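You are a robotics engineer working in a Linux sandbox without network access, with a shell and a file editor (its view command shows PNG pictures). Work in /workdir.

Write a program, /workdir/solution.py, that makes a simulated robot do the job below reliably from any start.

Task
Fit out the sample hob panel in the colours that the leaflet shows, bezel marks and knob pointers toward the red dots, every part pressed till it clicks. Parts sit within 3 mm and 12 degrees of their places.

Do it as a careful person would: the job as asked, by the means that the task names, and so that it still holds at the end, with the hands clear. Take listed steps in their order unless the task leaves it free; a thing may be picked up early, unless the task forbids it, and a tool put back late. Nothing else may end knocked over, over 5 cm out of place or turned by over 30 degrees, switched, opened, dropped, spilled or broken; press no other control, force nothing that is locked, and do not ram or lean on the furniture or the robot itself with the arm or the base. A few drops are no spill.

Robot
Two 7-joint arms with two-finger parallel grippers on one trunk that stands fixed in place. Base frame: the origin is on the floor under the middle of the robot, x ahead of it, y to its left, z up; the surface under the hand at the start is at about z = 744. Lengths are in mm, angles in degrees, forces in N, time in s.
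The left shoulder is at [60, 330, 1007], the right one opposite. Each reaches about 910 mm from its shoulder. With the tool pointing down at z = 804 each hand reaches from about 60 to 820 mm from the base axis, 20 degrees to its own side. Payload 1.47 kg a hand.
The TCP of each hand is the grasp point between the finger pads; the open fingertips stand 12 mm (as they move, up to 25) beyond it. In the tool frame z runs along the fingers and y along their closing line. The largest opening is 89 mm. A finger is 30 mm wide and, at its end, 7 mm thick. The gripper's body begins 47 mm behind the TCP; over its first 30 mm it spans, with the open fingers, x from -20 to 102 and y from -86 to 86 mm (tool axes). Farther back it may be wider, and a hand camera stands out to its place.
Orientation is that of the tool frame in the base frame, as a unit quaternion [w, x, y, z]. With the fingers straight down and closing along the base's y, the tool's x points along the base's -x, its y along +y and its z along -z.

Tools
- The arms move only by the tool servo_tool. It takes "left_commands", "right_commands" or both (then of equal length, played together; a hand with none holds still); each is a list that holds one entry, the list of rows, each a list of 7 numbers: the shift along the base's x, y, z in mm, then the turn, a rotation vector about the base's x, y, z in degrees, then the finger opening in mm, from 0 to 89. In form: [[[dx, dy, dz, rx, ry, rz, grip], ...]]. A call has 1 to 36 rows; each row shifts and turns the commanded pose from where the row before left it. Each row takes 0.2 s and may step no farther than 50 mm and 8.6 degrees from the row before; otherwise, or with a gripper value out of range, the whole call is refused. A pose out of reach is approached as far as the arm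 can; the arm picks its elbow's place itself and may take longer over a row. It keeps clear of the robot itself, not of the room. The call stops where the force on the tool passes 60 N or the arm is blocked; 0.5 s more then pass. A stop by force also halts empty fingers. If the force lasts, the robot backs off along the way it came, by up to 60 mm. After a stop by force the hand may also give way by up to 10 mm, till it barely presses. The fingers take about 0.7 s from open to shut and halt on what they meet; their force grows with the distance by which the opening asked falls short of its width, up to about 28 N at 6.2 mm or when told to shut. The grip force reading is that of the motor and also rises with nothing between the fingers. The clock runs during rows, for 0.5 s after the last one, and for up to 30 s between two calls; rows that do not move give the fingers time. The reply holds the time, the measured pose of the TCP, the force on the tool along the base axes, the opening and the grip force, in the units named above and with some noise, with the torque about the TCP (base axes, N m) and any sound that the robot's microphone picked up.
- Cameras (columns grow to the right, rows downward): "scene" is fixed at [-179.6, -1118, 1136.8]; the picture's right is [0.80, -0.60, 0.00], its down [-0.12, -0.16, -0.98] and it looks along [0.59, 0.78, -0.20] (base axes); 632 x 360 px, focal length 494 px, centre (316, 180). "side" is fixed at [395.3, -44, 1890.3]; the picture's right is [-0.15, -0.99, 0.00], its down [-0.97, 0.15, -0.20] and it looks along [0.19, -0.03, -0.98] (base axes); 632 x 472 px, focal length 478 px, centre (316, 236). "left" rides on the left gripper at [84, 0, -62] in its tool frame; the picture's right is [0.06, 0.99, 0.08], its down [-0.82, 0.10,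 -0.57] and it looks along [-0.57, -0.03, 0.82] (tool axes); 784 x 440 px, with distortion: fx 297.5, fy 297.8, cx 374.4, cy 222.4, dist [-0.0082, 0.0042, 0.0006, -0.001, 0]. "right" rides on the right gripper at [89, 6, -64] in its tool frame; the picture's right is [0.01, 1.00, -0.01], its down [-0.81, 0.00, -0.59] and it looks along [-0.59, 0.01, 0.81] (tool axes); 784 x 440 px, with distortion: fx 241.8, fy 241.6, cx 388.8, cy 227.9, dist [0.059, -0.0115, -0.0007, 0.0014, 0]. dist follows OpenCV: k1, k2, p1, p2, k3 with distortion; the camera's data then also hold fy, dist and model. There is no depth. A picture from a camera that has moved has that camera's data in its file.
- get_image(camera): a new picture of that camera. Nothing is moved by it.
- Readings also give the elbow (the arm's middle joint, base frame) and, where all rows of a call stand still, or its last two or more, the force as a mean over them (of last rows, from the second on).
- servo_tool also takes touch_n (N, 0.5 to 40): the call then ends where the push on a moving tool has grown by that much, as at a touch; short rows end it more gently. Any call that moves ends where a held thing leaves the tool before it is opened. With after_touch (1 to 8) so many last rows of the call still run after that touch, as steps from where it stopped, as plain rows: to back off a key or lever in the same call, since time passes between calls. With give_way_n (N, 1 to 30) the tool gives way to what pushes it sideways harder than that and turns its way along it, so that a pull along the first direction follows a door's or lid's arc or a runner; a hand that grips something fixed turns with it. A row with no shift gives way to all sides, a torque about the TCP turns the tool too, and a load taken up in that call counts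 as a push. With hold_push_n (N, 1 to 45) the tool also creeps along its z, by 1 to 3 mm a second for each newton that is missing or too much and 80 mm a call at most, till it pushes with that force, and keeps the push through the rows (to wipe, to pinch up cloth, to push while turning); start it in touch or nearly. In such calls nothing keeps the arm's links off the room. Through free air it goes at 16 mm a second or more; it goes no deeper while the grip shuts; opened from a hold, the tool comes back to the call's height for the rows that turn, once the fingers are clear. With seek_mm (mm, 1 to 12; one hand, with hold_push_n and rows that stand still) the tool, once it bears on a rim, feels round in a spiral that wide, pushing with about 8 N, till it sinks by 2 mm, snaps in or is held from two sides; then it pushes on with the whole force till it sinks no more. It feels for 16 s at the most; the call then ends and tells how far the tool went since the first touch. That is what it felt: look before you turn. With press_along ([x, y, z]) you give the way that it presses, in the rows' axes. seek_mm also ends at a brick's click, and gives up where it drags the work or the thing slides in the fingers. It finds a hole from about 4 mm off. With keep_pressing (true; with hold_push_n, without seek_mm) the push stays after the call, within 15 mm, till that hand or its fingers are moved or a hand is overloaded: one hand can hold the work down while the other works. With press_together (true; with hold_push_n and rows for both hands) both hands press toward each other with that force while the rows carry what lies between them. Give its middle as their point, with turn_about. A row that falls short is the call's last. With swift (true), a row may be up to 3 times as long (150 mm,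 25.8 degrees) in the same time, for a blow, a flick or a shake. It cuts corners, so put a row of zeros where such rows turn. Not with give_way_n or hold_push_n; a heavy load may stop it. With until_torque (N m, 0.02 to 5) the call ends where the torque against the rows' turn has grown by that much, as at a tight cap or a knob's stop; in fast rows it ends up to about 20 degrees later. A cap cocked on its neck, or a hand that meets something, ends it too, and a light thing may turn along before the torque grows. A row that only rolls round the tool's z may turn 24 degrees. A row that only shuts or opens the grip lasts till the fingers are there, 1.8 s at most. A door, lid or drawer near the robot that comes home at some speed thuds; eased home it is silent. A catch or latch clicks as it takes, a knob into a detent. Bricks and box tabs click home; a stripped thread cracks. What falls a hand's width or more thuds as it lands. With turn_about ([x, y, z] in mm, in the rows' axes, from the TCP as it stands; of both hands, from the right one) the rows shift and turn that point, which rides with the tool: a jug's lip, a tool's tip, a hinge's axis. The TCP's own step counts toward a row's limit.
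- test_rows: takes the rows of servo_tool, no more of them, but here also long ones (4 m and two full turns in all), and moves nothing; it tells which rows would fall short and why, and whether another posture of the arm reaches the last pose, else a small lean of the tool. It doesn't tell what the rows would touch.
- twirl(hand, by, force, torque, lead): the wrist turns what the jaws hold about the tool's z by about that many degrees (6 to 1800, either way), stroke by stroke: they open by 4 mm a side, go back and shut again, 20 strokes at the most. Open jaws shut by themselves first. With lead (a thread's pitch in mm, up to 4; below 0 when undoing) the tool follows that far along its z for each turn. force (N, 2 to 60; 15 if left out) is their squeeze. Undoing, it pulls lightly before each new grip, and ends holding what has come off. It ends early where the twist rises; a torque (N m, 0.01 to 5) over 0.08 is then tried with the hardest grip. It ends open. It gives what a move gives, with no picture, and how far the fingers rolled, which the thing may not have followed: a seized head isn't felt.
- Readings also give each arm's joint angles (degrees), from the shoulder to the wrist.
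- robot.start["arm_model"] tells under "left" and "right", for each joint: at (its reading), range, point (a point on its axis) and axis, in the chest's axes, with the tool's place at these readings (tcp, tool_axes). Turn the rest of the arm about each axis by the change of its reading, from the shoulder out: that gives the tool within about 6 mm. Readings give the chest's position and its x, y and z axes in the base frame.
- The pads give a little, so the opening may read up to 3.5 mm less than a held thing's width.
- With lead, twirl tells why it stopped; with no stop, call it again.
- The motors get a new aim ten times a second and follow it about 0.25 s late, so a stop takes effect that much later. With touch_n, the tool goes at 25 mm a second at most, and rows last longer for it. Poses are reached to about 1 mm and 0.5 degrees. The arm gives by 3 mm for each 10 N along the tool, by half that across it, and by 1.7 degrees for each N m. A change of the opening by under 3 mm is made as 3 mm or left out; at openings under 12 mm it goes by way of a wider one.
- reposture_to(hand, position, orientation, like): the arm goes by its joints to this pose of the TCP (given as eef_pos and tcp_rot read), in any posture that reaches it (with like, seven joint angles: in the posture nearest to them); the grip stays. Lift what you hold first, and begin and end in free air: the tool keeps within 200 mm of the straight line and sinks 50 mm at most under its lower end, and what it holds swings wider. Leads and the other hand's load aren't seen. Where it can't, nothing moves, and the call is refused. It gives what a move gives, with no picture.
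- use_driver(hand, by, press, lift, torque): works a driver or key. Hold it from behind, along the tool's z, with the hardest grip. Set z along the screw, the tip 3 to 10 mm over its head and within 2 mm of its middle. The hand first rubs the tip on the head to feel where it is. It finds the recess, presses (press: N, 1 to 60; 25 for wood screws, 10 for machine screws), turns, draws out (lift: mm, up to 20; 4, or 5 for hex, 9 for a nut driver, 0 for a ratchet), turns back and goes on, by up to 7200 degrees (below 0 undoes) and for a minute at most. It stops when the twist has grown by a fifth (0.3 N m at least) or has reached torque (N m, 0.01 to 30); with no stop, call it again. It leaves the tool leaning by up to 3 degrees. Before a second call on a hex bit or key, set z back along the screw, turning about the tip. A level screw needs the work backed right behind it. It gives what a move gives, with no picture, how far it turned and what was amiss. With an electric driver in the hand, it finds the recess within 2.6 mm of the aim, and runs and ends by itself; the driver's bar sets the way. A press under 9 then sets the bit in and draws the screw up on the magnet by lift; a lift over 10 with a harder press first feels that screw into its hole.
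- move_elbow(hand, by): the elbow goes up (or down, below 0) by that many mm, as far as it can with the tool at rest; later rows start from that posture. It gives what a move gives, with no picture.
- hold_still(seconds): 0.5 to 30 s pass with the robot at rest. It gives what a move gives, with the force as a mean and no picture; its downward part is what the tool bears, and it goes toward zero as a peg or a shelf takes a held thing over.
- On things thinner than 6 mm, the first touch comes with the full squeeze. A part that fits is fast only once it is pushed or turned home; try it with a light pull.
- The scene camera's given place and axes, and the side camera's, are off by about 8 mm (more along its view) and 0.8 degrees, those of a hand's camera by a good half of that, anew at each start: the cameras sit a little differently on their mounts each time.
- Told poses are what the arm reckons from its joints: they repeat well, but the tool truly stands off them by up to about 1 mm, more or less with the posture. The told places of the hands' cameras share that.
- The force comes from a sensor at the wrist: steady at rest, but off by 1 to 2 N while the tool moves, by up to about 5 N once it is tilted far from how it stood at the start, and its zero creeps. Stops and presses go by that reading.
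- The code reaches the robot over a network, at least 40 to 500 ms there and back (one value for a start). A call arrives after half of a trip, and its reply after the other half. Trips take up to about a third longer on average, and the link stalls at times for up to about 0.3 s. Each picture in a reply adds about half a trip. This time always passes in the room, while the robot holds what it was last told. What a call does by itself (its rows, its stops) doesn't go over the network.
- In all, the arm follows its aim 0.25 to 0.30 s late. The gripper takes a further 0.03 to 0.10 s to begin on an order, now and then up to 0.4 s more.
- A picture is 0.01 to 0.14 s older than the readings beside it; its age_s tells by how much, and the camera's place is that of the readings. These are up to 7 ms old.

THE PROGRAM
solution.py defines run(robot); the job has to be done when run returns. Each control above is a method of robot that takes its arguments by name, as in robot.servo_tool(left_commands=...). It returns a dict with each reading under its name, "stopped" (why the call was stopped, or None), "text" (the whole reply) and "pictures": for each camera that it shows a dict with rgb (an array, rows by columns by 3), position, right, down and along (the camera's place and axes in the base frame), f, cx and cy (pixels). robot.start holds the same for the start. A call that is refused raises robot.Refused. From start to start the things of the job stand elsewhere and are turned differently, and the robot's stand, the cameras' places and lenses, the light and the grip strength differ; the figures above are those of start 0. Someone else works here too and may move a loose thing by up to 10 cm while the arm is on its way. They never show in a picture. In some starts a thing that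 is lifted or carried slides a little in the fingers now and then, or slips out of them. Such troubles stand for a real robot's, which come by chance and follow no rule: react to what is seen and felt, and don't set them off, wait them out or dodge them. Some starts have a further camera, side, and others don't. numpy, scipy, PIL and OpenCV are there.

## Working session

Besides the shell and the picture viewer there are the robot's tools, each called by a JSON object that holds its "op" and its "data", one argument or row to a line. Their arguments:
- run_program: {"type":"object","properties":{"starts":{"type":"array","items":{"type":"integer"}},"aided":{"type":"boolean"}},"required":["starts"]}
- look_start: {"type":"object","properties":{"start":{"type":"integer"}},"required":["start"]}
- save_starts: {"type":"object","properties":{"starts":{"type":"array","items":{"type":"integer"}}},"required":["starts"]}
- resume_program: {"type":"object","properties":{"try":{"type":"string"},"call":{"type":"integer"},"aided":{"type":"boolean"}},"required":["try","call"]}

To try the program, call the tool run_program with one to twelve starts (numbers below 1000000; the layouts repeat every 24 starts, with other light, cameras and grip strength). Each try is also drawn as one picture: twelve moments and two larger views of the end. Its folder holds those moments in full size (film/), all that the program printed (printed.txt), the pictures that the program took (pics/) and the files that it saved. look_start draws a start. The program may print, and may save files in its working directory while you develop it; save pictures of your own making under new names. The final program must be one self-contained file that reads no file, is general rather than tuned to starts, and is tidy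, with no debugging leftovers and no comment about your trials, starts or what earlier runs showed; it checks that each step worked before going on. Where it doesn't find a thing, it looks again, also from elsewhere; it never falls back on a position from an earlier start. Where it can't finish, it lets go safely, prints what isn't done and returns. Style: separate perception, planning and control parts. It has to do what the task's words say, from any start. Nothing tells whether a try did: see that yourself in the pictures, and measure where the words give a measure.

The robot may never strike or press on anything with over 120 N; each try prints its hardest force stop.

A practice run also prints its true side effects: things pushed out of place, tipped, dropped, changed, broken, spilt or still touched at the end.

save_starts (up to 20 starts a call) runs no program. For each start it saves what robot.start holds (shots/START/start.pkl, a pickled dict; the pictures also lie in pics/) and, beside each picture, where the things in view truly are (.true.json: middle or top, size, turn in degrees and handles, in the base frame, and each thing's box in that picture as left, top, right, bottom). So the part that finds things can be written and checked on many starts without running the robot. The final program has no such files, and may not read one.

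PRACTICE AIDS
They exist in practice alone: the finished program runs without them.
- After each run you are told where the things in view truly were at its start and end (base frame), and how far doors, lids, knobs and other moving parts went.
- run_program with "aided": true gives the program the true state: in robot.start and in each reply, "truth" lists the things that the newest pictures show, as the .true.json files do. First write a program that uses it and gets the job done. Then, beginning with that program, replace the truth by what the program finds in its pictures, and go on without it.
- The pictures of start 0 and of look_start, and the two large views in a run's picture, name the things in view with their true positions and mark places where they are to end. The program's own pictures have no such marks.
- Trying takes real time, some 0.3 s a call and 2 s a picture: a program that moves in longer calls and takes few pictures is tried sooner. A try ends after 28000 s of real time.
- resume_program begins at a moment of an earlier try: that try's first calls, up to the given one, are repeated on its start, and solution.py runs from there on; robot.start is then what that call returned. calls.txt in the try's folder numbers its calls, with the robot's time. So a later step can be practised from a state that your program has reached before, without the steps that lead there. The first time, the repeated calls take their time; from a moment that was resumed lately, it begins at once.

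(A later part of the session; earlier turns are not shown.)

```bash
cd /workdir && cat src/55_stray.py src/58_world.py
```

```text
# ---- A part that was dropped, and may lie anywhere and on any side --------------------


class StrayFinder:
    """Looks for one part in several views, by the pixels that have its look and nothing explains."""

    CROP = 181  # pixels across the piece of each view in which a pose is fitted

    def __init__(self, views, world, wanted):
        self.views, self.world, self.wanted = views, world, wanted
        self.hues = [Hues(view) for view in views]
        self.likeness = [self._likeness(view, hues) for view, hues in zip(views, self.hues)]

    def _likeness(self, view, hues):
        """How much each pixel looks like the part, and whether that pixel counts."""
        world, look = self.world, self.wanted.look
        layer = surface_layers(hues)["ringed" if self.wanted.kind is KEY else look] * (1 - hues.shadow)
        seen = hues.seen * view.cover(world.lookalikes(look), 3)
        if self.wanted.kind is BEZEL:
            off_plate = view.cover([world.panel.plate], 2)
            layer = layer * np.maximum(off_plate, self._outlined(view, off_plate))
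            layer = np.maximum(layer, 0.4 * (1 - off_plate))
        if self.wanted.kind is LENS:
            seen = seen * (1 - hues.pale * view.cover([world.panel.plate], 2))  # glare
        return np.maximum(layer, 0.3 * hues.shadow), seen

    def evidence(self, z):
        """For each view: up to 1 where a pixel speaks for a part at a height, -1 where against."""
        world = self.world
        screens = [solid for solid in (world.panel.body, *world.solids(world.things()))
                   if solid[:, 2].max() > z]
        return [np.float32((np.maximum(2 * layer, 0.8 - 0.8 * view.cover(screens, 1)) - 1) * seen)
                for view, (layer, seen) in zip(self.views, self.likeness)]

    def _outlined(self, view, off_plate):
        """What stands out from the grey plate by its edges alone."""
        panel = self.world.panel
        level = np.log(view.rgb + 8.0).mean(axis=-1)
        detail = cv2.GaussianBlur(level, (0, 0), 1.0) - cv2.GaussianBlur(level, (0, 0), 3.0)
        known = panel.black_pieces + panel.details + self.world.lookalikes("grey")
        plain = view.cover(known, 8) * view.unhidden(8) * (1 - off_plate)
        edges = (np.hypot(*np.gradient(detail)) > 0.015) * plain
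        off_bosses = view.cover(panel.bosses, 3)
        reach = 8.0 * view.focal[0] / (view.position - panel.origin)[2]
        edges = np.uint8(np.maximum(edges, 1 - off_bosses))
        return cv2.erode(cv2.dilate(edges, disc(reach)), disc(reach + 3)) * off_bosses

    def places(self, centre, reach):
        """Where, round a point, the views agree on something of the part's size; the best first."""
        step, world = 2.0, self.world
        span = np.arange(-reach, reach, step)
        spot = np.float32(disc(0.8 * world.scale * self.wanted.kind.width / 2 / step))
        found, evidence = [], self.evidence(world.table_z)
        for height in np.arange(10.0, 75.0, 10.0):
            grid = at_height(centre, world.table_z + height) + level_grid(span, span)
            votes = np.array([view.sample(image, grid) for view, image in zip(self.views, evidence)])
            votes = votes.sum(axis=0) / (np.abs(votes).sum(axis=0) + 1.0)
            votes = cv2.filter2D(np.maximum(votes, 0.0), -1, spot / spot.sum())
            peaks = (votes == cv2.dilate(votes, disc(20 / step))) & (votes > 0.1)
            found += [(vote, point) for vote, point in zip(votes[peaks], grid[peaks])
                      if world.on_table(point)
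                      and (height < 30.0 or world.clearance(point[None])[0] < 25.0)]
        places = []
        for _, point in sorted(found, key=lambda item: level_distance(item[1], centre) / 1200 - item[0]):
            if all(level_distance(point, other) > 35.0 for other in places):
                places.append(point)
        return places

    def _silhouette(self, view, corner, part):
        mask = np.zeros((self.CROP, self.CROP), np.uint8)
        middle, shape = part.middle(self.world.scale), part.shape(self.world.scale)
        if part.kind is BEZEL:
            # Its mirror-like wall can't be told from the table, so only one face counts.
            face = np.split(shape[0], 2)[int(part.axes[:, 2] @ (view.position - middle) > 0)] + middle
            bore = face + (face.mean(axis=0) - face) * (1 - BEZEL_BORE / BEZEL.radius)
            fill_hull(mask, view.project(face) - corner)
            fill_hull(mask, view.project(bore) - corner, 0)
        else:
            for piece in view.project(middle + shape):
                fill_hull(mask, piece - corner)
        return mask

    def _print_on_top(self, part):
        """How much speaks for a bezel's mark or the key's ring being on this end of it."""
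        scale, total = self.world.scale, 0.0
        for view, hues in zip(self.views, self.hues):
            ray = view.position - part.middle(scale)
            if part.kind is BEZEL:
                sign = bezel_redness(view, part, scale).max() / MARK_REDNESS
            else:
                sign = view.sample(hues.warm, top_circles(part, scale, range(1, 10))).mean() / 0.12
            total += (min(sign, 2.0) - 1.0) * ramp(part.axes[:, 2] @ ray / np.linalg.norm(ray), 0.1, 0.6)
        return total

    def _right_way_round(self, part):
        """A part whose ends have one outline, turned as its print says; and how much says so."""
        ends = [part, replace(part, tilt=part.tilt + 180.0)]
        if part.kind in (BEZEL, KEY):
            return max(((end, self._print_on_top(end)) for end in ends), key=lambda end: end[1])
        return ends[int(part.kind is LENS and part.axes[2, 2] < 0.0)], 0.0

    def _settled(self, part):
        """The part laid flat and on the table if it nearly is so, with its mark's heading."""
        scale, table_z = self.world.scale, self.world.table_z
        middle, axes = part.middle(scale), part.axes
        tilt = math.degrees(math.acos(np.clip(axes[2, 2], -1.0, 1.0)))
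        if abs(wrap(tilt, 180.0)) < 170.0 / part.kind.radius:
            part = replace(part, angle=heading(axes[:, 0]), tilt=180.0 * (tilt > 90.0), spin=0.0)
        else:
            part = replace(part, angle=heading(axes[:, 2]), tilt=tilt,
                           spin=heading(axes[2] * [-1.0, 1.0, 0.0]))
        foot = middle + part.shape(scale)[..., 2].min() * UP
        part.foot = at_height(foot, table_z) if foot[2] < table_z + 3.0 else foot
        if part.kind.pointed and not part.tilt:
            marks = [PartFinder(view, scale).mark_angle(part) for view in self.views]
            part.angle = heading(sum((direction(mark) for mark in marks if mark is not None), UP))
        return part

    def pose(self, place):
        """The part near a place, in the pose whose silhouettes fit the views best."""
        world, size, is_round = self.world, self.CROP, not self.wanted.kind.length
        corners = [np.round(view.project(place)) - size // 2 for view in self.views]
        evidence = self.evidence(place[2] + 4.0 if world.near_panel(place, 0.0) else world.table_z)
        crops = np.array([cv2.warpAffine(image, np.column_stack([np.eye(2), -corner]), (size, size))
                          for image, corner in zip(evidence, corners)])
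        area = sum(np.pi * (view.focal[0] * world.scale * self.wanted.kind.width / 2
                            / np.linalg.norm(view.position - place)) ** 2 for view in self.views)

        def posed(x):
            part = replace(self.wanted, angle=4 * x[3], tilt=4 * x[4], spin=4 * x[5])
            part.foot = place + x[:3] + part.shape(world.scale)[..., 2].min() * UP
            return part

        def silhouettes(part):
            return [self._silhouette(view, corner, part) for view, corner in zip(self.views, corners)]

        def misfit(x):
            part = posed(x)
            sunk = max(world.table_z - 1.0 - part.foot[2], 0.0)
            return 0.02 * sunk - (crops * silhouettes(part)).sum() / area

        def improve(x, free, step, tries):
            ways = np.eye(6)[free]
            simplex = step * np.vstack([np.zeros(len(free)), np.eye(len(free))])
            fit = minimize(lambda y: misfit(x + y @ ways), simplex[0], method="Nelder-Mead",
                           options={"initial_simplex": simplex, "maxfev": tries})
            return x + fit.x @ ways

        def fit_from(tilt, floor=None):
            """The best pose at a tilt on a level floor, or without a floor, at about that tilt."""
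            angles = (0,) if is_round and not tilt % 180 else range(0, 360, 45)
            spins = (0,) if is_round or not tilt else (0, 90)
            seeds = box_corners(angles, (tilt,), spins) @ np.eye(6)[3:] / 4
            shifts, turns = [0, 1, 2], [3, 4] if is_round else [3, 4, 5]
            if floor is not None:
                seeds[:, 2] = [floor - posed(seed).foot[2] for seed in seeds]
                shifts, turns = [0, 1], [3]
            rough = sorted((improve(seed, shifts, 5.0, 30) for seed in seeds), key=misfit)
            finer = min((improve(x, shifts + turns, 4.0, 120) for x in rough[:2]), key=misfit)
            best = improve(finer, shifts + turns, 1.5, 120)
            gap = world.gap_round(posed(best))
            # Any other pose than one of rest needs something to lean on.
            doubt = 3 * max(-gap - 1.5, 0.0) + (4.0 + max(gap - 2.0, 0.0)) * (floor is None)
            part, printed = self._right_way_round(posed(best))
            return misfit(best) + 0.012 * doubt - 0.06 * max(printed, 0.0), part

        floors = [world.table_z, world.panel.origin[2]][:1 + world.near_panel(place, 12.0)]
        fits = [fit_from(*rest) for rest in itertools.product(self.wanted.kind.rests, floors)]
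        if world.clearance(place[None])[0] < self.wanted.kind.radius + 15.0:
            fits += [fit_from(tilt) for tilt in (10, 60, 95, 135, 170)]
        for part in world.loosely_seated(self.wanted):
            if level_distance(part.foot, place) < 25.0:
                fits.append((-(crops * silhouettes(part)).sum() / area - 0.04, part))
        _, part = min(fits, key=lambda fit: fit[0])
        inside = np.array(silhouettes(part)) > 0
        around = ndimage.binary_dilation(inside, disc(6)[None]) & ~inside
        fill, spill = (np.maximum(crops[mask], 0).sum() / (np.abs(crops[mask]).sum() + 0.1 * area)
                       for mask in (inside, around))
        return self._settled(replace(part, score=float(fill - spill)))


# ---- What is known of the table -------------------------------------------------------


@dataclass(eq=False)
class Seat:
    kind: Kind
    u: float
    colour: str = ""
    under: "Seat" = None  # the seat whose part has to be fitted first
    filled: bool = False
    clicked: bool = False
    troubles: int = 0

    @property
    def name(self):
        place = f" at place {SPINDLE_U.index(self.u) + 1}" if self.u in SPINDLE_U else ""
        return f"{self.colour} {self.kind.name}{place}".strip()


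@dataclass
class World:
    panel: Panel
    leaflet: Leaflet
    parts: list = field(default_factory=list)  # the loose ones
    seats: list = field(default_factory=list)
    failed_grasps: list = field(default_factory=list)
    palette: dict = field(default_factory=lambda: {KNOB: dict(KNOB_COLOURS), CAP: dict(CAP_COLOURS)})

    @property
    def scale(self):
        return self.panel.scale

    @property
    def table_z(self):
        return self.panel.table_z

    def seated(self, seat):
        """A seat's part as it is to end."""
        angle = self.panel.yaw if seat.kind.length else self.panel.dots_heading
        return Part(seat.kind, self.panel.to_base([seat.u, 0.0, seat.kind.seat_height]), seat.colour,
                    angle)

    def loosely_seated(self, part):
        """The part as it would rest in each of the empty seats for its kind."""
        homes = [self.seated(seat) for seat in self.seats if seat.kind is part.kind and not seat.filled]
        return [replace(home, foot=home.foot + CLICK_TRAVEL * UP, colour=part.colour) for home in homes]

    def lies_low(self, part):
        return part.foot[2] < self.table_z + 1.0

    def lies_well(self, part):
        return not part.tilt and self.lies_low(part)

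    def parts_for(self, seat):
        return [part for part in self.parts if (part.kind, part.colour) == (seat.kind, seat.colour)]

    def things(self):
        """The loose and the fitted parts."""
        return self.parts + [self.seated(seat) for seat in self.seats if seat.filled]

    def on_table(self, points):
        """Which points lie on the work table, in front of the leaflet or beside it."""
        along, behind, _ = np.moveaxis((points - self.leaflet.foot) @ turn("z", self.leaflet.yaw),
                                       -1, 0)
        beside = np.abs(along) > self.leaflet.width / 2
        return ((behind < np.where(beside, 120.0, 0.0)) & (points[..., 0] > 270.0)
                & (np.linalg.norm((points - self.panel.middle)[..., :2], axis=-1) < 680.0))

    def solids(self, parts):
        """These parts' convex pieces, each by a few of its points."""
        return [part.middle(self.scale) + piece[::len(piece) // 24 or 1]
                for part in parts for piece in part.shape(self.scale)]

    def fixtures(self):
        """The panel, what is on it and the leaflet, as convex solids that hide the table."""
        fitted = [self.seated(seat) for seat in self.seats if seat.filled]
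        return [self.panel.body, self.leaflet.corners, *self.solids(fitted)]

    def lookalikes(self, look):
        """The known things that may have a look, as convex solids; any part can glare."""
        solids = self.solids([part for part in self.things() if part.look == look
                              or (look in ("grey", "ivory") and part in self.parts)])
        of_panel = {"dim": self.panel.black_pieces, "ivory": [self.panel.stud]}
        return [self.leaflet.corners, *solids, *of_panel.get(look, [])]

    def clearance(self, points, ignore=None):
        """The distance of each point from the nearest thing on the table."""
        def apart(*gaps):
            gaps = np.array(gaps)
            return np.linalg.norm(np.maximum(gaps, 0.0), axis=0) + np.minimum(gaps.max(axis=0), 0.0)

        u, v, w = self.panel.from_base(points).T
        distances = [apart(PANEL_U[0] - u, u - PANEL_U[1], np.abs(v) - PANEL_V, w),
                     apart(np.abs(u - TIMER_U) - TIMER_FRAME[0], np.abs(v) - TIMER_FRAME[1],
                           w - TIMER_FRAME[2]),
                     *(apart(np.hypot(u - at, v) - radius, w - top) for at, radius, top in POSTS)]
        for part in self.things():
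            if part is not ignore:
                x, y, z = ((points - part.middle(self.scale)) @ part.axes / self.scale).T
                z = z + part.kind.height / 2
                for radius, low, high in part.kind.sections:
                    sides = ([np.abs(x) - part.kind.length / 2, np.abs(y) - radius]
                             if part.kind.length else [np.hypot(x, y) - radius])
                    distances.append(apart(*sides, low - z, z - high))
                if part.kind is KNOB:
                    distances.append(apart(-x, x - KNOB_POINTER[0], np.abs(y) - KNOB_POINTER[1], -z,
                                           z - KNOB.height))
        across, _, out = self.leaflet.from_base(points).T
        return np.minimum(self.scale * np.min(distances, axis=0),
                          apart(np.abs(across) - self.leaflet.width / 2, out) - 5.0)

    def gap_round(self, part):
        """How far a part is from touching anything but the table."""
        walls = np.linspace(*np.split(part.shape(self.scale), 2, axis=1), 7).reshape(-1, 3)
        return self.clearance(part.middle(self.scale) + walls, part).min()

    def near_panel(self, points, margin):
        """Whether any of the points lies over the panel or within a margin of it."""
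        u, v, _ = self.panel.from_base(points).T
        return bool(np.any((u > PANEL_U[0] - margin) & (u < PANEL_U[1] + margin)
                           & (np.abs(v) < PANEL_V + margin)))

    def free_height(self, start, end, radius=60.0):
        """The top of the highest thing near the straight way between two points."""
        way = np.linspace(start, end, 40)
        tops = [self.table_z + self.scale * KNOB.height]
        if self.near_panel(way, radius):
            tops.append(self.panel.origin[2] + self.scale * SPINDLE_HEIGHT)
        for part in self.things():
            if np.linalg.norm((way - part.foot)[:, :2], axis=1).min() < part.kind.radius + radius:
                tops.append(2 * part.middle(self.scale)[2] - part.foot[2])
        return max(tops)

    def observe(self, view):
        """Takes in what a view shows of the upright loose parts, and returns the parts seen."""
        finder = PartFinder(view, self.scale, self.fixtures())
        seen = finder.find_all(self.table_z, self.on_table, self.palette)
        kept = []
        for old in self.parts:
            rivals = [new for new in seen if overlap(new, old)]
            if rivals and (old.tilt or all(new.name != old.name and new.score < old.score
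                                           for new in rivals)):
                seen = [new for new in seen if new not in rivals]
                kept.append(old)
            elif not rivals and not finder.is_bare(old):
                kept.append(old)
        self.parts = kept + seen
        return seen

    def learn_hues(self):
        """Names the yellow and the orange cap by comparing them, and keeps their hues."""
        caps = [part for part in self.parts if part.kind is CAP and part.look == "warm"]
        caps = sorted(sorted(caps, key=lambda cap: -cap.score)[:2], key=lambda cap: wrap(cap.hue))
        if len(caps) == 2 and wrap(caps[1].hue - caps[0].hue) > 15.0:
            for cap, colour in zip(caps, ("orange", "yellow")):
                cap.colour, self.palette[CAP][colour] = colour, cap.hue

    def needed(self, name):
        return sum(not seat.filled and self.seated(seat).name == name for seat in self.seats)

    def lacks(self, seat):
        return len(self.parts_for(seat)) < self.needed(self.seated(seat).name)

    def take_unaccounted(self, wanted, known):
        """Drops and returns the sightings that may be the wanted part, as no other is missed."""
        def trust(part):
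            return any(overlap(part, old) for old in known), part.score

        kept, dropped = [], []
        for part in sorted(self.parts, key=trust, reverse=True):
            room = self.needed(part.name) - sum(other.name == part.name for other in kept)
            if part.name == wanted.name:
                room = (room - 1) * trust(part)[0]
            (kept if room > 0 else dropped).append(part)
        self.parts = kept
        return dropped

    def forget(self, part):
        self.parts = [other for other in self.parts
                      if other is not part and not (overlap(other, part) and other.look == part.look)]

    def add(self, part):
        self.forget(part)
        self.parts.append(part)
```

```bash
cd /workdir && cat dev/chaos2.py dev/tail.py dev/press.py dev/sh.sh dev/tb.sh
```

```text
# DEV CHAOS 2: turns parts over on purpose
_done = set()
_pick = Job.pick
def _pick2(s, grasp):
    import sys
    if s.part.kind is KEY and KEY not in _done and sys._getframe(1).f_code.co_name == 'advance': grasp = replace(grasp, tip_height=9.2)
    _pick(s, grasp)
    part = s.arm.load.part; k = part.kind
    pickme = int(s.world.panel.origin[0]) % 4
    if sys._getframe(1).f_code.co_name != 'advance' or k in _done: return
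    if part.colour and part.colour != list(KNOB_COLOURS if k is KNOB else CAP_COLOURS)[pickme]: return
    _done.add(k); note('CHAOS flip', part.name)
    s.arm.load.part = replace(part, kind=replace(k, sections=tuple((r, k.height - b, k.height - a) for r, a, b in k.sections[::-1]), top_grip={KNOB: 6.0, CAP: 4.6}.get(k, k.top_grip)))
    s.pass_over(); s.put_down(SIDE)
    raise Trouble('chaos flipped it')
Job.pick = _pick2
_fl = find_leaflet; _n = [0]
def find_leaflet(views, panel):
    _n[0] += 1; r = _fl(views, panel); note('LEAF', r)
    return r if _n[0] > 1 else None


# DEV TAIL
import pickle as _pk, time as _tm
np.set_printoptions(suppress=True, precision=1, linewidth=300)
_S = dict(n=0, truth=None, job=None, calls=0)
def note(*a):
    with open('trace.txt', 'a') as f: print(*a, file=f)
class _Spy:
    def __init__(s, r): s.r = r; s.start = r.start; s.Refused = r.Refused
    def __getattr__(s, name):
        def call(**kw):
            r = getattr(s.r, name)(**kw); _S['reply'] = r; _S['calls'] += 1
            if r.get('truth'): _S['truth'] = r['truth']
            if name == 'get_image': return r
            h = kw.get('hand') or ('left' if 'left_commands' in kw else 'right')
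            std = ('stopped in', 'stops so far', 't:', 'left_', 'right_', 'chest', 'left joints', 'right joints')
            note(f"#{_S['calls']}", h[0], '' if name == 'servo_tool' else name, 't', r['t'], 'p', np.array(r[h + '_eef_pos']), 'F', np.array(r[h + '_contact_force']), 'g', r[h + '_finger_gap'], 'q', np.round(r[h + '_joint angles']).astype(int),
                 *[f'{k}={v}' for k, v in kw.items() if 'commands' not in k], (r['stopped'] or '').split('; the comm')[0].replace('the force on the tool changed by as much as was asked', 'TOUCH').replace('it sank and bears again, or is held from two sides', 'SANK').split('):')[-1], *[l for l in r['text'].split('\n') if not l.startswith(std)])
            return r
        return call
_look = Arm.look
def _look2(s):
    v = _look(s); _S['n'] += 1; w = _S['job'].world
    import sys; who = sys._getframe(1).f_code.co_name
    pic = dict(_S['reply']['pictures'][s.hand]); pic['rgb'] = cv2.imencode('.png', pic['rgb'])[1]
    _pk.dump(dict(tag=who, hand=s.hand, pic=pic, truth=_S['reply'].get('truth'), p=v.tcp, R=v.tool, parts=w and [dict(vars(p), kind=p.kind.name) for p in w.parts], wanted=_S.get('wanted'), gap=s.gap, err=s.mount_error, tint=s.tint,
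                  panel=w and vars(w.panel), leaflet=w and vars(w.leaflet), filled=w and [(x.kind.name, x.u) for x in w.seats if x.filled]), open('log%03d.pkl' % _S['n'], 'wb'))
    near = ''
    if _S['reply'].get('truth') and w:
        t = min(_S['truth'], key=lambda t: np.linalg.norm((np.array(t['centre']) - s.position) * [1, 1, .5]))
        odd = [(o['name'], o['centre'], o['tilt']) for o in _S['truth'] if o['tilt'] > 3 and o['name'] != 'leaflet' and o is not t]
        near = (*odd, t['name'], ((np.array(t['centre']) - v.tcp) @ v.tool).round(1).tolist(), 'rel', round(wrap(t['yaw'] + 90 - s.stance.yaw)), 'yaw', t['yaw'], 'tilt', t['tilt'])
    note(f"#{_S['calls']}", 'look', _S['n'], who, *near)
    return v
Arm.look = _look2
_run = run; _init = Job.__init__; _sf = StrayFinder.__init__
def _init2(s, r): _S['job'] = s; _init(s, r)
Job.__init__ = _init2
def _sf2(s, views, world, wanted):
    note('STRAY', _S['n'] - len(views) + 1, _S['n'], wanted.name)
    _pk.dump(dict(first=_S['n'] - len(views) + 1, last=_S['n'], kind=wanted.kind.name, colour=wanted.colour, parts=[dict(vars(p), kind=p.kind.name) for p in world.parts]), open('stray%03d.pkl' % _S['n'], 'wb'))
    _sf(s, views, world, wanted)
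StrayFinder.__init__ = _sf2
def run(robot):
    t = _tm.time(); c = _tm.process_time()
    try: _run(_Spy(robot))
    finally: note('real', round(_tm.time() - t), 'cpu', round(_tm.process_time() - c)); w = _S['job'].world; print('panel', w and (w.panel.origin, round(w.panel.yaw, 1), round(w.panel.scale, 3)))
import re,glob,sys,collections
import numpy as np
snap=collections.defaultdict(list)
for f in sorted(glob.glob('runs/*/trace.txt')):
    if not any(f[5:].startswith(a) for a in sys.argv[1:]): continue
    L=open(f).read().split('\n'); run=f[5:].split('/')[0].replace('start','')
    g=lambda l,k: np.array(re.search(k+r' \[([^]]*)\]',l)[1].split(),float)
    for i,l in enumerate(L):
        if l.startswith('==='): kind=[k for k in('bezel','knob','cap','key','lens') if k in l.split('Part')[0]][0]
        if l.startswith('top ['):
            j=i+1
            while L[j].startswith('#'): j+=1
            rows=L[i-1:i]+L[i+1:j]
            if len(rows)<3: continue
            h=rows[0].split()[1]; p=g(rows[0],' p'); d=np.hypot(p[0]-60,p[1]-(330 if h=='l' else -330))
            k=[n for n,r in enumerate(rows) if 'snap' in r]
            odd=[(n,'B' if 'blocked' in r else re.search(r'limit at (\d+)',r)[1]) for n,r in enumerate(rows) if 'blocked' in r or 'limit' in r]
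            if k: snap[kind,run].append(k[0])
            if odd or not k: print(run,kind,h,round(d),'max',max(g(r,'F')[2] for r in rows),odd,'q7',g(rows[0],'q')[6],'snap' if k else '')
for kind in ('bezel','knob','cap','key','lens'):
    print(kind,' '.join(''.join(map(str,v)) for (k,r),v in snap.items() if k==kind))
#!/bin/bash
# compact trace: sh.sh run [from [to]]
sed -E -e 's/ q \[[^]]*\]//' -e 's/Part\(kind=Kind\(name=.*pointed=(True|False)\), /(/' -e 's/np.float64//g' -e 's/  +/ /g' -e 's/(left|right) hand out of reach, approached as far as the arm can/OOR/' -e 's/\[ /[/g' runs/$1*/trace.txt | awk -v a=${2:-0} -v b=${3:-99999} '/^#/{n=substr($1,2)+0} n>=a && n<=b' | cut -c1-${W:-230}
#!/bin/bash
cd /workdir; n=$(awk -v pat="$2" -v k=${5:-1} '/^#/{n=substr($1,2)+0} $0 ~ pat {if (++c==k) {print n; exit}}' runs/$1*/trace.txt); W=${W:-190} dev/sh.sh $1 $((n-$3)) $((n+$4)) | sed -E -e 's/([0-9]\.[0-9][0-9])[0-9]+/\1/g' -e "s/, hue=[^,)]*//" -e 's/foot=array//' -e 's/ t [0-9.]+ p/ /'
```

```bash
cd /workdir && python3 dev/press.py 015 016 017; W=200 dev/sh.sh 016_start120 208 226; grep -n "limit at" runs/017*/trace.txt | cut -c1-330
```

```text
015_117 bezel l 512 max 24.3 [(4, '60')] q7 -70.0 snap
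016_120 knob r 686 max 32.6 [(5, 'B')] q7 -28.0 snap
017_125 lens r 562 max 47.4 [(7, 'B')] q7 -82.0 
017_125 lens r 562 max 47.6 [(7, 'B')] q7 -81.0 
017_125 lens r 562 max 50.8 [(7, 'B')] q7 -68.0 
017_125 lens r 562 max 46.0 [(7, 'B')] q7 -68.0 
017_125 lens r 562 max 51.8 [] q7 -63.0 
017_125 lens r 563 max 53.7 [] q7 -63.0 
017_125 lens r 562 max 54.5 [] q7 -58.0 
017_125 lens r 562 max 53.2 [] q7 -58.0 
017_125 lens r 562 max 48.8 [(7, 'B')] q7 -71.0 
017_125 lens r 562 max 47.9 [(7, 'B')] q7 -71.0 
017_126 knob r 696 max 34.2 [(5, 'B')] q7 -31.0 snap
017_126 lens r 615 max 48.2 [(0, '60'), (7, 'B')] q7 -46.0 
017_126 lens r 615 max 41.0 [(6, 'B')] q7 -50.0 
017_126 lens r 615 max 47.5 [(7, 'B')] q7 -50.0 
017_126 lens r 614 max 42.1 [(6, 'B')] q7 -47.0 
017_126 lens r 615 max 40.8 [(6, 'B')] q7 -47.0 
017_126 lens r 615 max 40.7 [(6, 'B')] q7 -52.0 
017_126 lens r 615 max 49.6 [(7, 'B')] q7 -52.0 
017_126 lens r 615 max 42.6 [(6, 'B')] q7 -48.0 
017_126 lens r 615 max 42.4 [(6, 'B')] q7 -48.0 
017_127 lens l 685 max 35.1 [(5, 'B'), (6, '124')] q7 -44.0 
017_127 lens l 685 max 33.9 [(5, 'B')] q7 -44.0 
017_127 lens r 542 max 53.5 [] q7 -56.0 
017_127 lens r 542 max 4.1 [(1, '94')] q7 -56.0 
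017_127 lens r 541 max 53.3 [(0, '60')] q7 -52.0 
017_127 lens r 542 max 55.1 [] q7 -52.0 
017_127 lens r 542 max 53.9 [] q7 -64.0 
017_127 lens r 542 max 53.7 [] q7 -64.0 
017_127 lens r 542 max 53.3 [] q7 -60.0 
017_127 lens r 542 max 51.7 [] q7 -60.0 
017_128 knob r 678 max 33.2 [(5, 'B')] q7 -50.0 snap
bezel 2322 1112 32322 2333 111 43553 2322 1 4325 3334 1322 5545 3132 1112 212 1112 3233 3325 5333
knob 3334 5334 5555 3554 3323 6555 3333 5555 5555 5555 2232 5445 3323 4433 2222 3334 3543 3444 5555
cap 1111 2111 121 222 2222 1122 222 2232 2222 2232 221 4443 5555 2222 11 2333 2323 3232 4433
key 2 0 2 2 1 1 2 2 0 2 1 2
lens 2 3 1 5 1 2 1 1 3 1 2 4 5 2
#208 r t 369.7 p [603.1 88.4 859.6] F [-0.5 0.2 0.2] g 42.1 
#209 r t 373.1 p [602.8 89.5 860.2] F [-0.2 0.1 -0.1] g 42.1 
#210 look 32 align hob knob [0.2, -0.0, 69.2] rel -38 yaw -90.0 tilt 0
mark error 0.6043215258093824
#211 r t 375.3 p [603. 89. 842.7] F [-0.2 0.1 0.3] g 0.0 
#212 r t 376.1 p [603. 88.9 837.8] F [-0.1 0.1 0.1] g 0.0 
#213 r t 378.5 p [602.7 88.8 827.9] F [-0.2 0.1 0.8] g 0.0 touch_n=2.5 TOUCH
top [-0.1 0. 0.9]
#214 r t 380.1 p [602.7 88.7 827.8] F [0.3 0.3 9.1] g 0.0 
#215 r t 381.8 p [602.6 88.7 827.7] F [-0.2 -0.1 17.9] g 0.0 
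#216 r t 383.4 p [602.8 88.8 827.6] F [-0.6 -0.1 25.5] g 0.0 
#217 r t 385.1 p [602.8 88.7 827.5] F [-0.2 1.1 32.6] g 0.0 
#218 r t 387.2 p [603.2 88.6 826.6] F [-1.7 -0.7 2.7] g 0.0 the arm was blocked heard: snap
#219 r t 388.2 p [603.2 88.6 826.6] F [-0.3 0.3 0.6] g 0.0 
top after [0.4 -0.2 -0.4]
#220 r t 389.2 p [603.3 89.3 845.3] F [-0.7 0.6 1.1] g 0.0 
=== red knob at place 3 (foot=array([576.2, -511.9, 744.6]), colour='red', angle=19.5, tilt=0.0, spin=0.0, score=0.8614382743835449, hue=6.654186248779297, inspected=False)
#221 r t 392.7 p [558.5 -517.7 846.5] F [-0.3 0.5 0.2] g 60.1 
#222 r t 393.7 p [558. -518.2 821.2] F [-0.3 0.4 0.1] g 60.1 
#223 look 33 approach hob knob [19.6, 1.7, 63.2] rel 3 yaw -67.0 tilt 0
#224 r t 395.2 p [579. -513.3 820. ] F [0. -0.1 0.2] g 49.9 
#225 r t 396.2 p [577.3 -512.9 799.2] F [-0.4 0. -0.1] g 49.9 
#226 r t 398.5 p [577.5 -512.9 776.5] F [-0.1 0.2 0.3] g 49.9 touch_n=5.0 
runs/017_start126/trace.txt:872:#750 r  t 1231.8 p [612.1 -59.6 800.1] F [0.4 0.  0.2] g 0.0 q [  9  41  21  90 -17  53 -46] touch_n=2.5  the force on the tool passed its limit at 60 N (the readings are from after the stop)
runs/017_start126/trace.txt:883:#759 r  t 1243.8 p [611.7 -59.7 800. ] F [0.6 0.1 0. ] g 0.0 q [  9  41  21  90 -17  53 -46]  the force on the tool passed its limit at 60 N (the readings are from after the stop)
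runs/017_start126/trace.txt:884:TROUBLE the right hand was stopped in row 1 (right hand): the force on the tool passed its limit at 60 N (the readings are from after the stop); the commanded pose is now the measured one
runs/017_start127/trace.txt:831:#718 l  t 1422.0 p [ 566.  -131.9  803.5] F [ 0.1 -0.7  3. ] g 0.0 q [ 32  56  19  63 -18  64 -44]  the force on the tool passed its limit at 124 N (the readings are from after the stop)
runs/017_start127/trace.txt:1046:#900 r  t 1789.8 p [ 564.9 -133.1  803.3] F [-1.3 -0.8  4.1] g 0.0 q [  6  27  17 110 -11  44 -56]  the force on the tool passed its limit at 94 N (the readings are from after the stop)
runs/017_start127/trace.txt:1112:#953 r  t 1895.5 p [ 564.  -132.8  803.8] F [-1.1 -0.2  0.5] g 0.0 q [ -2  28  25 111 -17  44 -52] touch_n=2.5  the force on the tool passed its limit at 60 N (the readings are from after the stop)
```

```bash
cd /workdir && W=220 dev/sh.sh 017_start127 706 722; echo; W=220 dev/sh.sh 017_start127 886 902; echo; W=220 dev/sh.sh 017_start126 745 760; echo; dev/tb.sh 015_start117 'limit at' 7 3
```

```text
#706 l t 1400.1 p [564.7 -131.1 805.2] F [0.6 -0.6 0.1] g 34.6 
#707 l t 1403.0 p [564.5 -131.7 793.8] F [0.3 -0.6 0.8] g 34.6 touch_n=2.0 TOUCH
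proud [-0.1 0.7 0.1]
#708 l t 1404.4 p [564.5 -131.6 793.7] F [0.3 -0.5 0.3] g 42.7 
#709 l t 1405.6 p [564.7 -133.5 822.6] F [0.4 -0.7 0.3] g 42.7 
#710 l t 1407.2 p [564.5 -133.2 819.8] F [0.2 -0.5 0.5] g 0.0 
#711 l t 1408.4 p [565.2 -132.2 813.8] F [0.5 -0.8 0.2] g 0.0 
#712 l t 1411.2 p [565. -132.4 803.4] F [0.5 -0.4 1.3] g 0.0 touch_n=2.5 TOUCH
top [0.4 -0.1 -0.7]
#713 l t 1413.1 p [564.9 -132.4 803.4] F [-0.2 0.5 10. ] g 0.0 
#714 l t 1414.9 p [564.9 -132.4 803.3] F [0.3 -0.5 18.4] g 0.0 
#715 l t 1416.8 p [564.8 -132.4 803.3] F [-0.5 0.7 26.6] g 0.0 
#716 l t 1418.7 p [564.9 -132.4 803.3] F [-0.3 0.1 35.1] g 0.0 
#717 l t 1420.9 p [566.2 -132.4 803.5] F [0.4 -0.3 5.5] g 0.0 the arm was blocked
#718 l t 1422.0 p [566. -131.9 803.5] F [0.1 -0.7 3. ] g 0.0 the force on the tool passed its limit at 124 N (the readings are from after the stop)
top after [1.4 0.4 -0.6]
#719 l t 1423.2 p [564.6 -131.8 821.3] F [0.6 -0.5 0.5] g 0.0 
#720 l t 1424.3 p [564.4 -131.6 819.3] F [0.3 -0.7 0.4] g 0.0 
#721 l t 1425.5 p [565.7 -132.8 815.1] F [0.4 -0.5 0.6] g 0.0 
#722 l t 1428.5 p [565.6 -132.6 804.8] F [0.9 -0.4 1. ] g 0.0 touch_n=2.5 TOUCH
top [1. -0.3 0.7]

#886 r t 1764.3 p [564.9 -132. 814.1] F [-0.7 -0.5 0.5] g 0.0 
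#887 r t 1767.0 p [564.5 -132.6 803.5] F [-1. -0.5 1.5] g 0.0 touch_n=2.5 TOUCH
top [-0.1 -0.3 -0.6]
#888 r t 1768.7 p [564.7 -132.5 803.4] F [-1.3 -0.7 10.7] g 0.0 
#889 r t 1770.4 p [564.7 -132.4 803.4] F [-1.9 -1.2 17.8] g 0.0 
#890 r t 1772.1 p [564.7 -132.4 803.3] F [-2.9 -1.6 28.2] g 0.0 
#891 r t 1773.8 p [564.8 -132.4 803.3] F [-1.6 -1. 34.4] g 0.0 
#892 r t 1775.5 p [564.6 -132.4 803.3] F [-0.2 -0.2 42. ] g 0.0 
#893 r t 1776.9 p [564.8 -132.4 803.2] F [-3. -1.5 50.3] g 0.0 
#894 r t 1778.4 p [564.8 -132.4 803.2] F [-0.5 -0.1 53.5] g 0.0 
#895 r t 1782.5 p [562.6 -133.7 803.4] F [-2.2 -1.3 7.3] g 0.0 
top after [-2. -1.4 -0.7]
#896 r t 1783.6 p [563.1 -132.3 821.1] F [-1.3 -0.4 0.2] g 0.0 
#897 r t 1784.7 p [563.9 -132. 821. ] F [-0.8 -0.5 0.3] g 0.0 
#898 r t 1785.8 p [564.6 -132.9 813.8] F [-0.8 -0.4 0.4] g 0.0 
#899 r t 1788.5 p [564.6 -132.8 803.3] F [-0.9 -0.4 0.3] g 0.0 touch_n=2.5 TOUCH
top [-0. -0.5 -0.8]
#900 r t 1789.8 p [564.9 -133.1 803.3] F [-1.3 -0.8 4.1] g 0.0 the force on the tool passed its limit at 94 N (the readings are from after the stop)
#901 r t 1791.1 p [565.7 -132.7 805.4] F [-1. -0.5 0.4] g 0.0 
top after [1.1 -0.4 1.3]
#902 r t 1792.2 p [564.3 -132.4 822.3] F [-0.8 -0.6 0.3] g 0.0 
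TROUBLE the timer lens does not click

#745 r t 1225.3 p [612.8 -58.6 791.1] F [1. 0.4 0.4] g 31.6 hold_push_n=4.5 seek_mm=3.0 SANK the right tool went since the first touch: [0.1, 0.9, -4.2]
proud [0.7 1.4 0. ]
#746 r t 1226.3 p [612.7 -58.6 791. ] F [0.3 0.1 -0.3] g 39.6 
#747 r t 1227.1 p [611.6 -60.5 817. ] F [0.4 -0.2 -0.4] g 39.6 
#748 r t 1228.4 p [612.2 -60.3 815.4] F [0.7 0.2 -0.3] g 0.0 
#749 r t 1229.2 p [612.6 -59.9 810.5] F [0.7 0.3 -0.3] g 0.0 
#750 r t 1231.8 p [612.1 -59.6 800.1] F [0.4 0. 0.2] g 0.0 touch_n=2.5 the force on the tool passed its limit at 60 N (the readings are from after the stop)
top [0. 0.6 0. ]
#751 r t 1233.4 p [612.2 -59.4 800. ] F [0.9 -0.3 9.4] g 0.0 
#752 r t 1234.8 p [612.2 -59.4 800. ] F [-0.3 -0.1 17. ] g 0.0 
#753 r t 1236.2 p [612.2 -59.4 799.9] F [-0.3 -0.5 25.9] g 0.0 
#754 r t 1237.6 p [612.2 -59.4 799.9] F [0.3 0.6 32.7] g 0.0 
#755 r t 1239.0 p [612.2 -59.4 799.8] F [0.1 -0.9 41.8] g 0.0 
#756 r t 1240.4 p [612.2 -59.4 799.8] F [-0.3 -0.5 48.2] g 0.0 
#757 r t 1242.0 p [612.5 -59.4 800. ] F [-1.3 -0.7 2.9] g 0.0 the arm was blocked
#758 r t 1243.0 p [612.8 -59.6 800.8] F [0.3 -0.1 0.4] g 0.0 
top after [0.7 0.6 0.7]
#759 r t 1243.8 p [611.7 -59.7 800. ] F [0.6 0.1 0. ] g 0.0 the force on the tool passed its limit at 60 N (the readings are from after the stop)
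TROUBLE the right hand was stopped in row 1 (right hand): the force on the tool passed its limit at 60 N (the readings are from after the stop); the commanded pose is now the measured one
#760 r t 1245.2 p [612.3 -59.8 855.6] F [0.4 0. -0.4] g 0.0 

#63 look 21 align knob bezel [0.0, 0.7, 51.3] rel 88 yaw -87.0 tilt 0
mark error -0.03
#64 l  [561.5 226.8 818.2] F [0.3 0. -0.2] g 31.2 
#65 l  [561.9 226.8 812.6] F [0.3 -0.3 -0.1] g 31.2 
#66 l  [561.8 226.6 804.4] F [0.3 -0.4 0.1] g 31.2 touch_n=2.5 TOUCH
top [0.3 0. 2. ]
#67 l  [561.6 226.4 804.3] F [-0.4 0.3 9. ] g 31.2 
#68 l  [561.6 226.3 804.2] F [0.3 0.3 17.4] g 31.6 
#69 l  [561.3 226.3 804. ] F [0.5 -0.2 24.3] g 32.4 
#70 l  [562.1 227.1 803. ] F [0.2 0.1 -0.4] g 32.0 the force on the tool passed its limit at 60 N (the readings are from after the stop) heard: snap
#71 l  [562.1 226.6 803.1] F [0.7 -0.1 1.6] g 31.2 
top after [0.6 0. 0.7]
#72 l  [560.6 225.9 820.1] F [0.3 -0.1 -0.4] g 31.2 
=== bezel at place 2 (([700.5, 396. , 745.3]), colour='', angle=215.0, tilt=0.0, spin=0.0, score=0.70, inspected=False)
#73 l  [560.7 225. 834.5] F [0.1 -0.2 -0.3] g 78.4 
```

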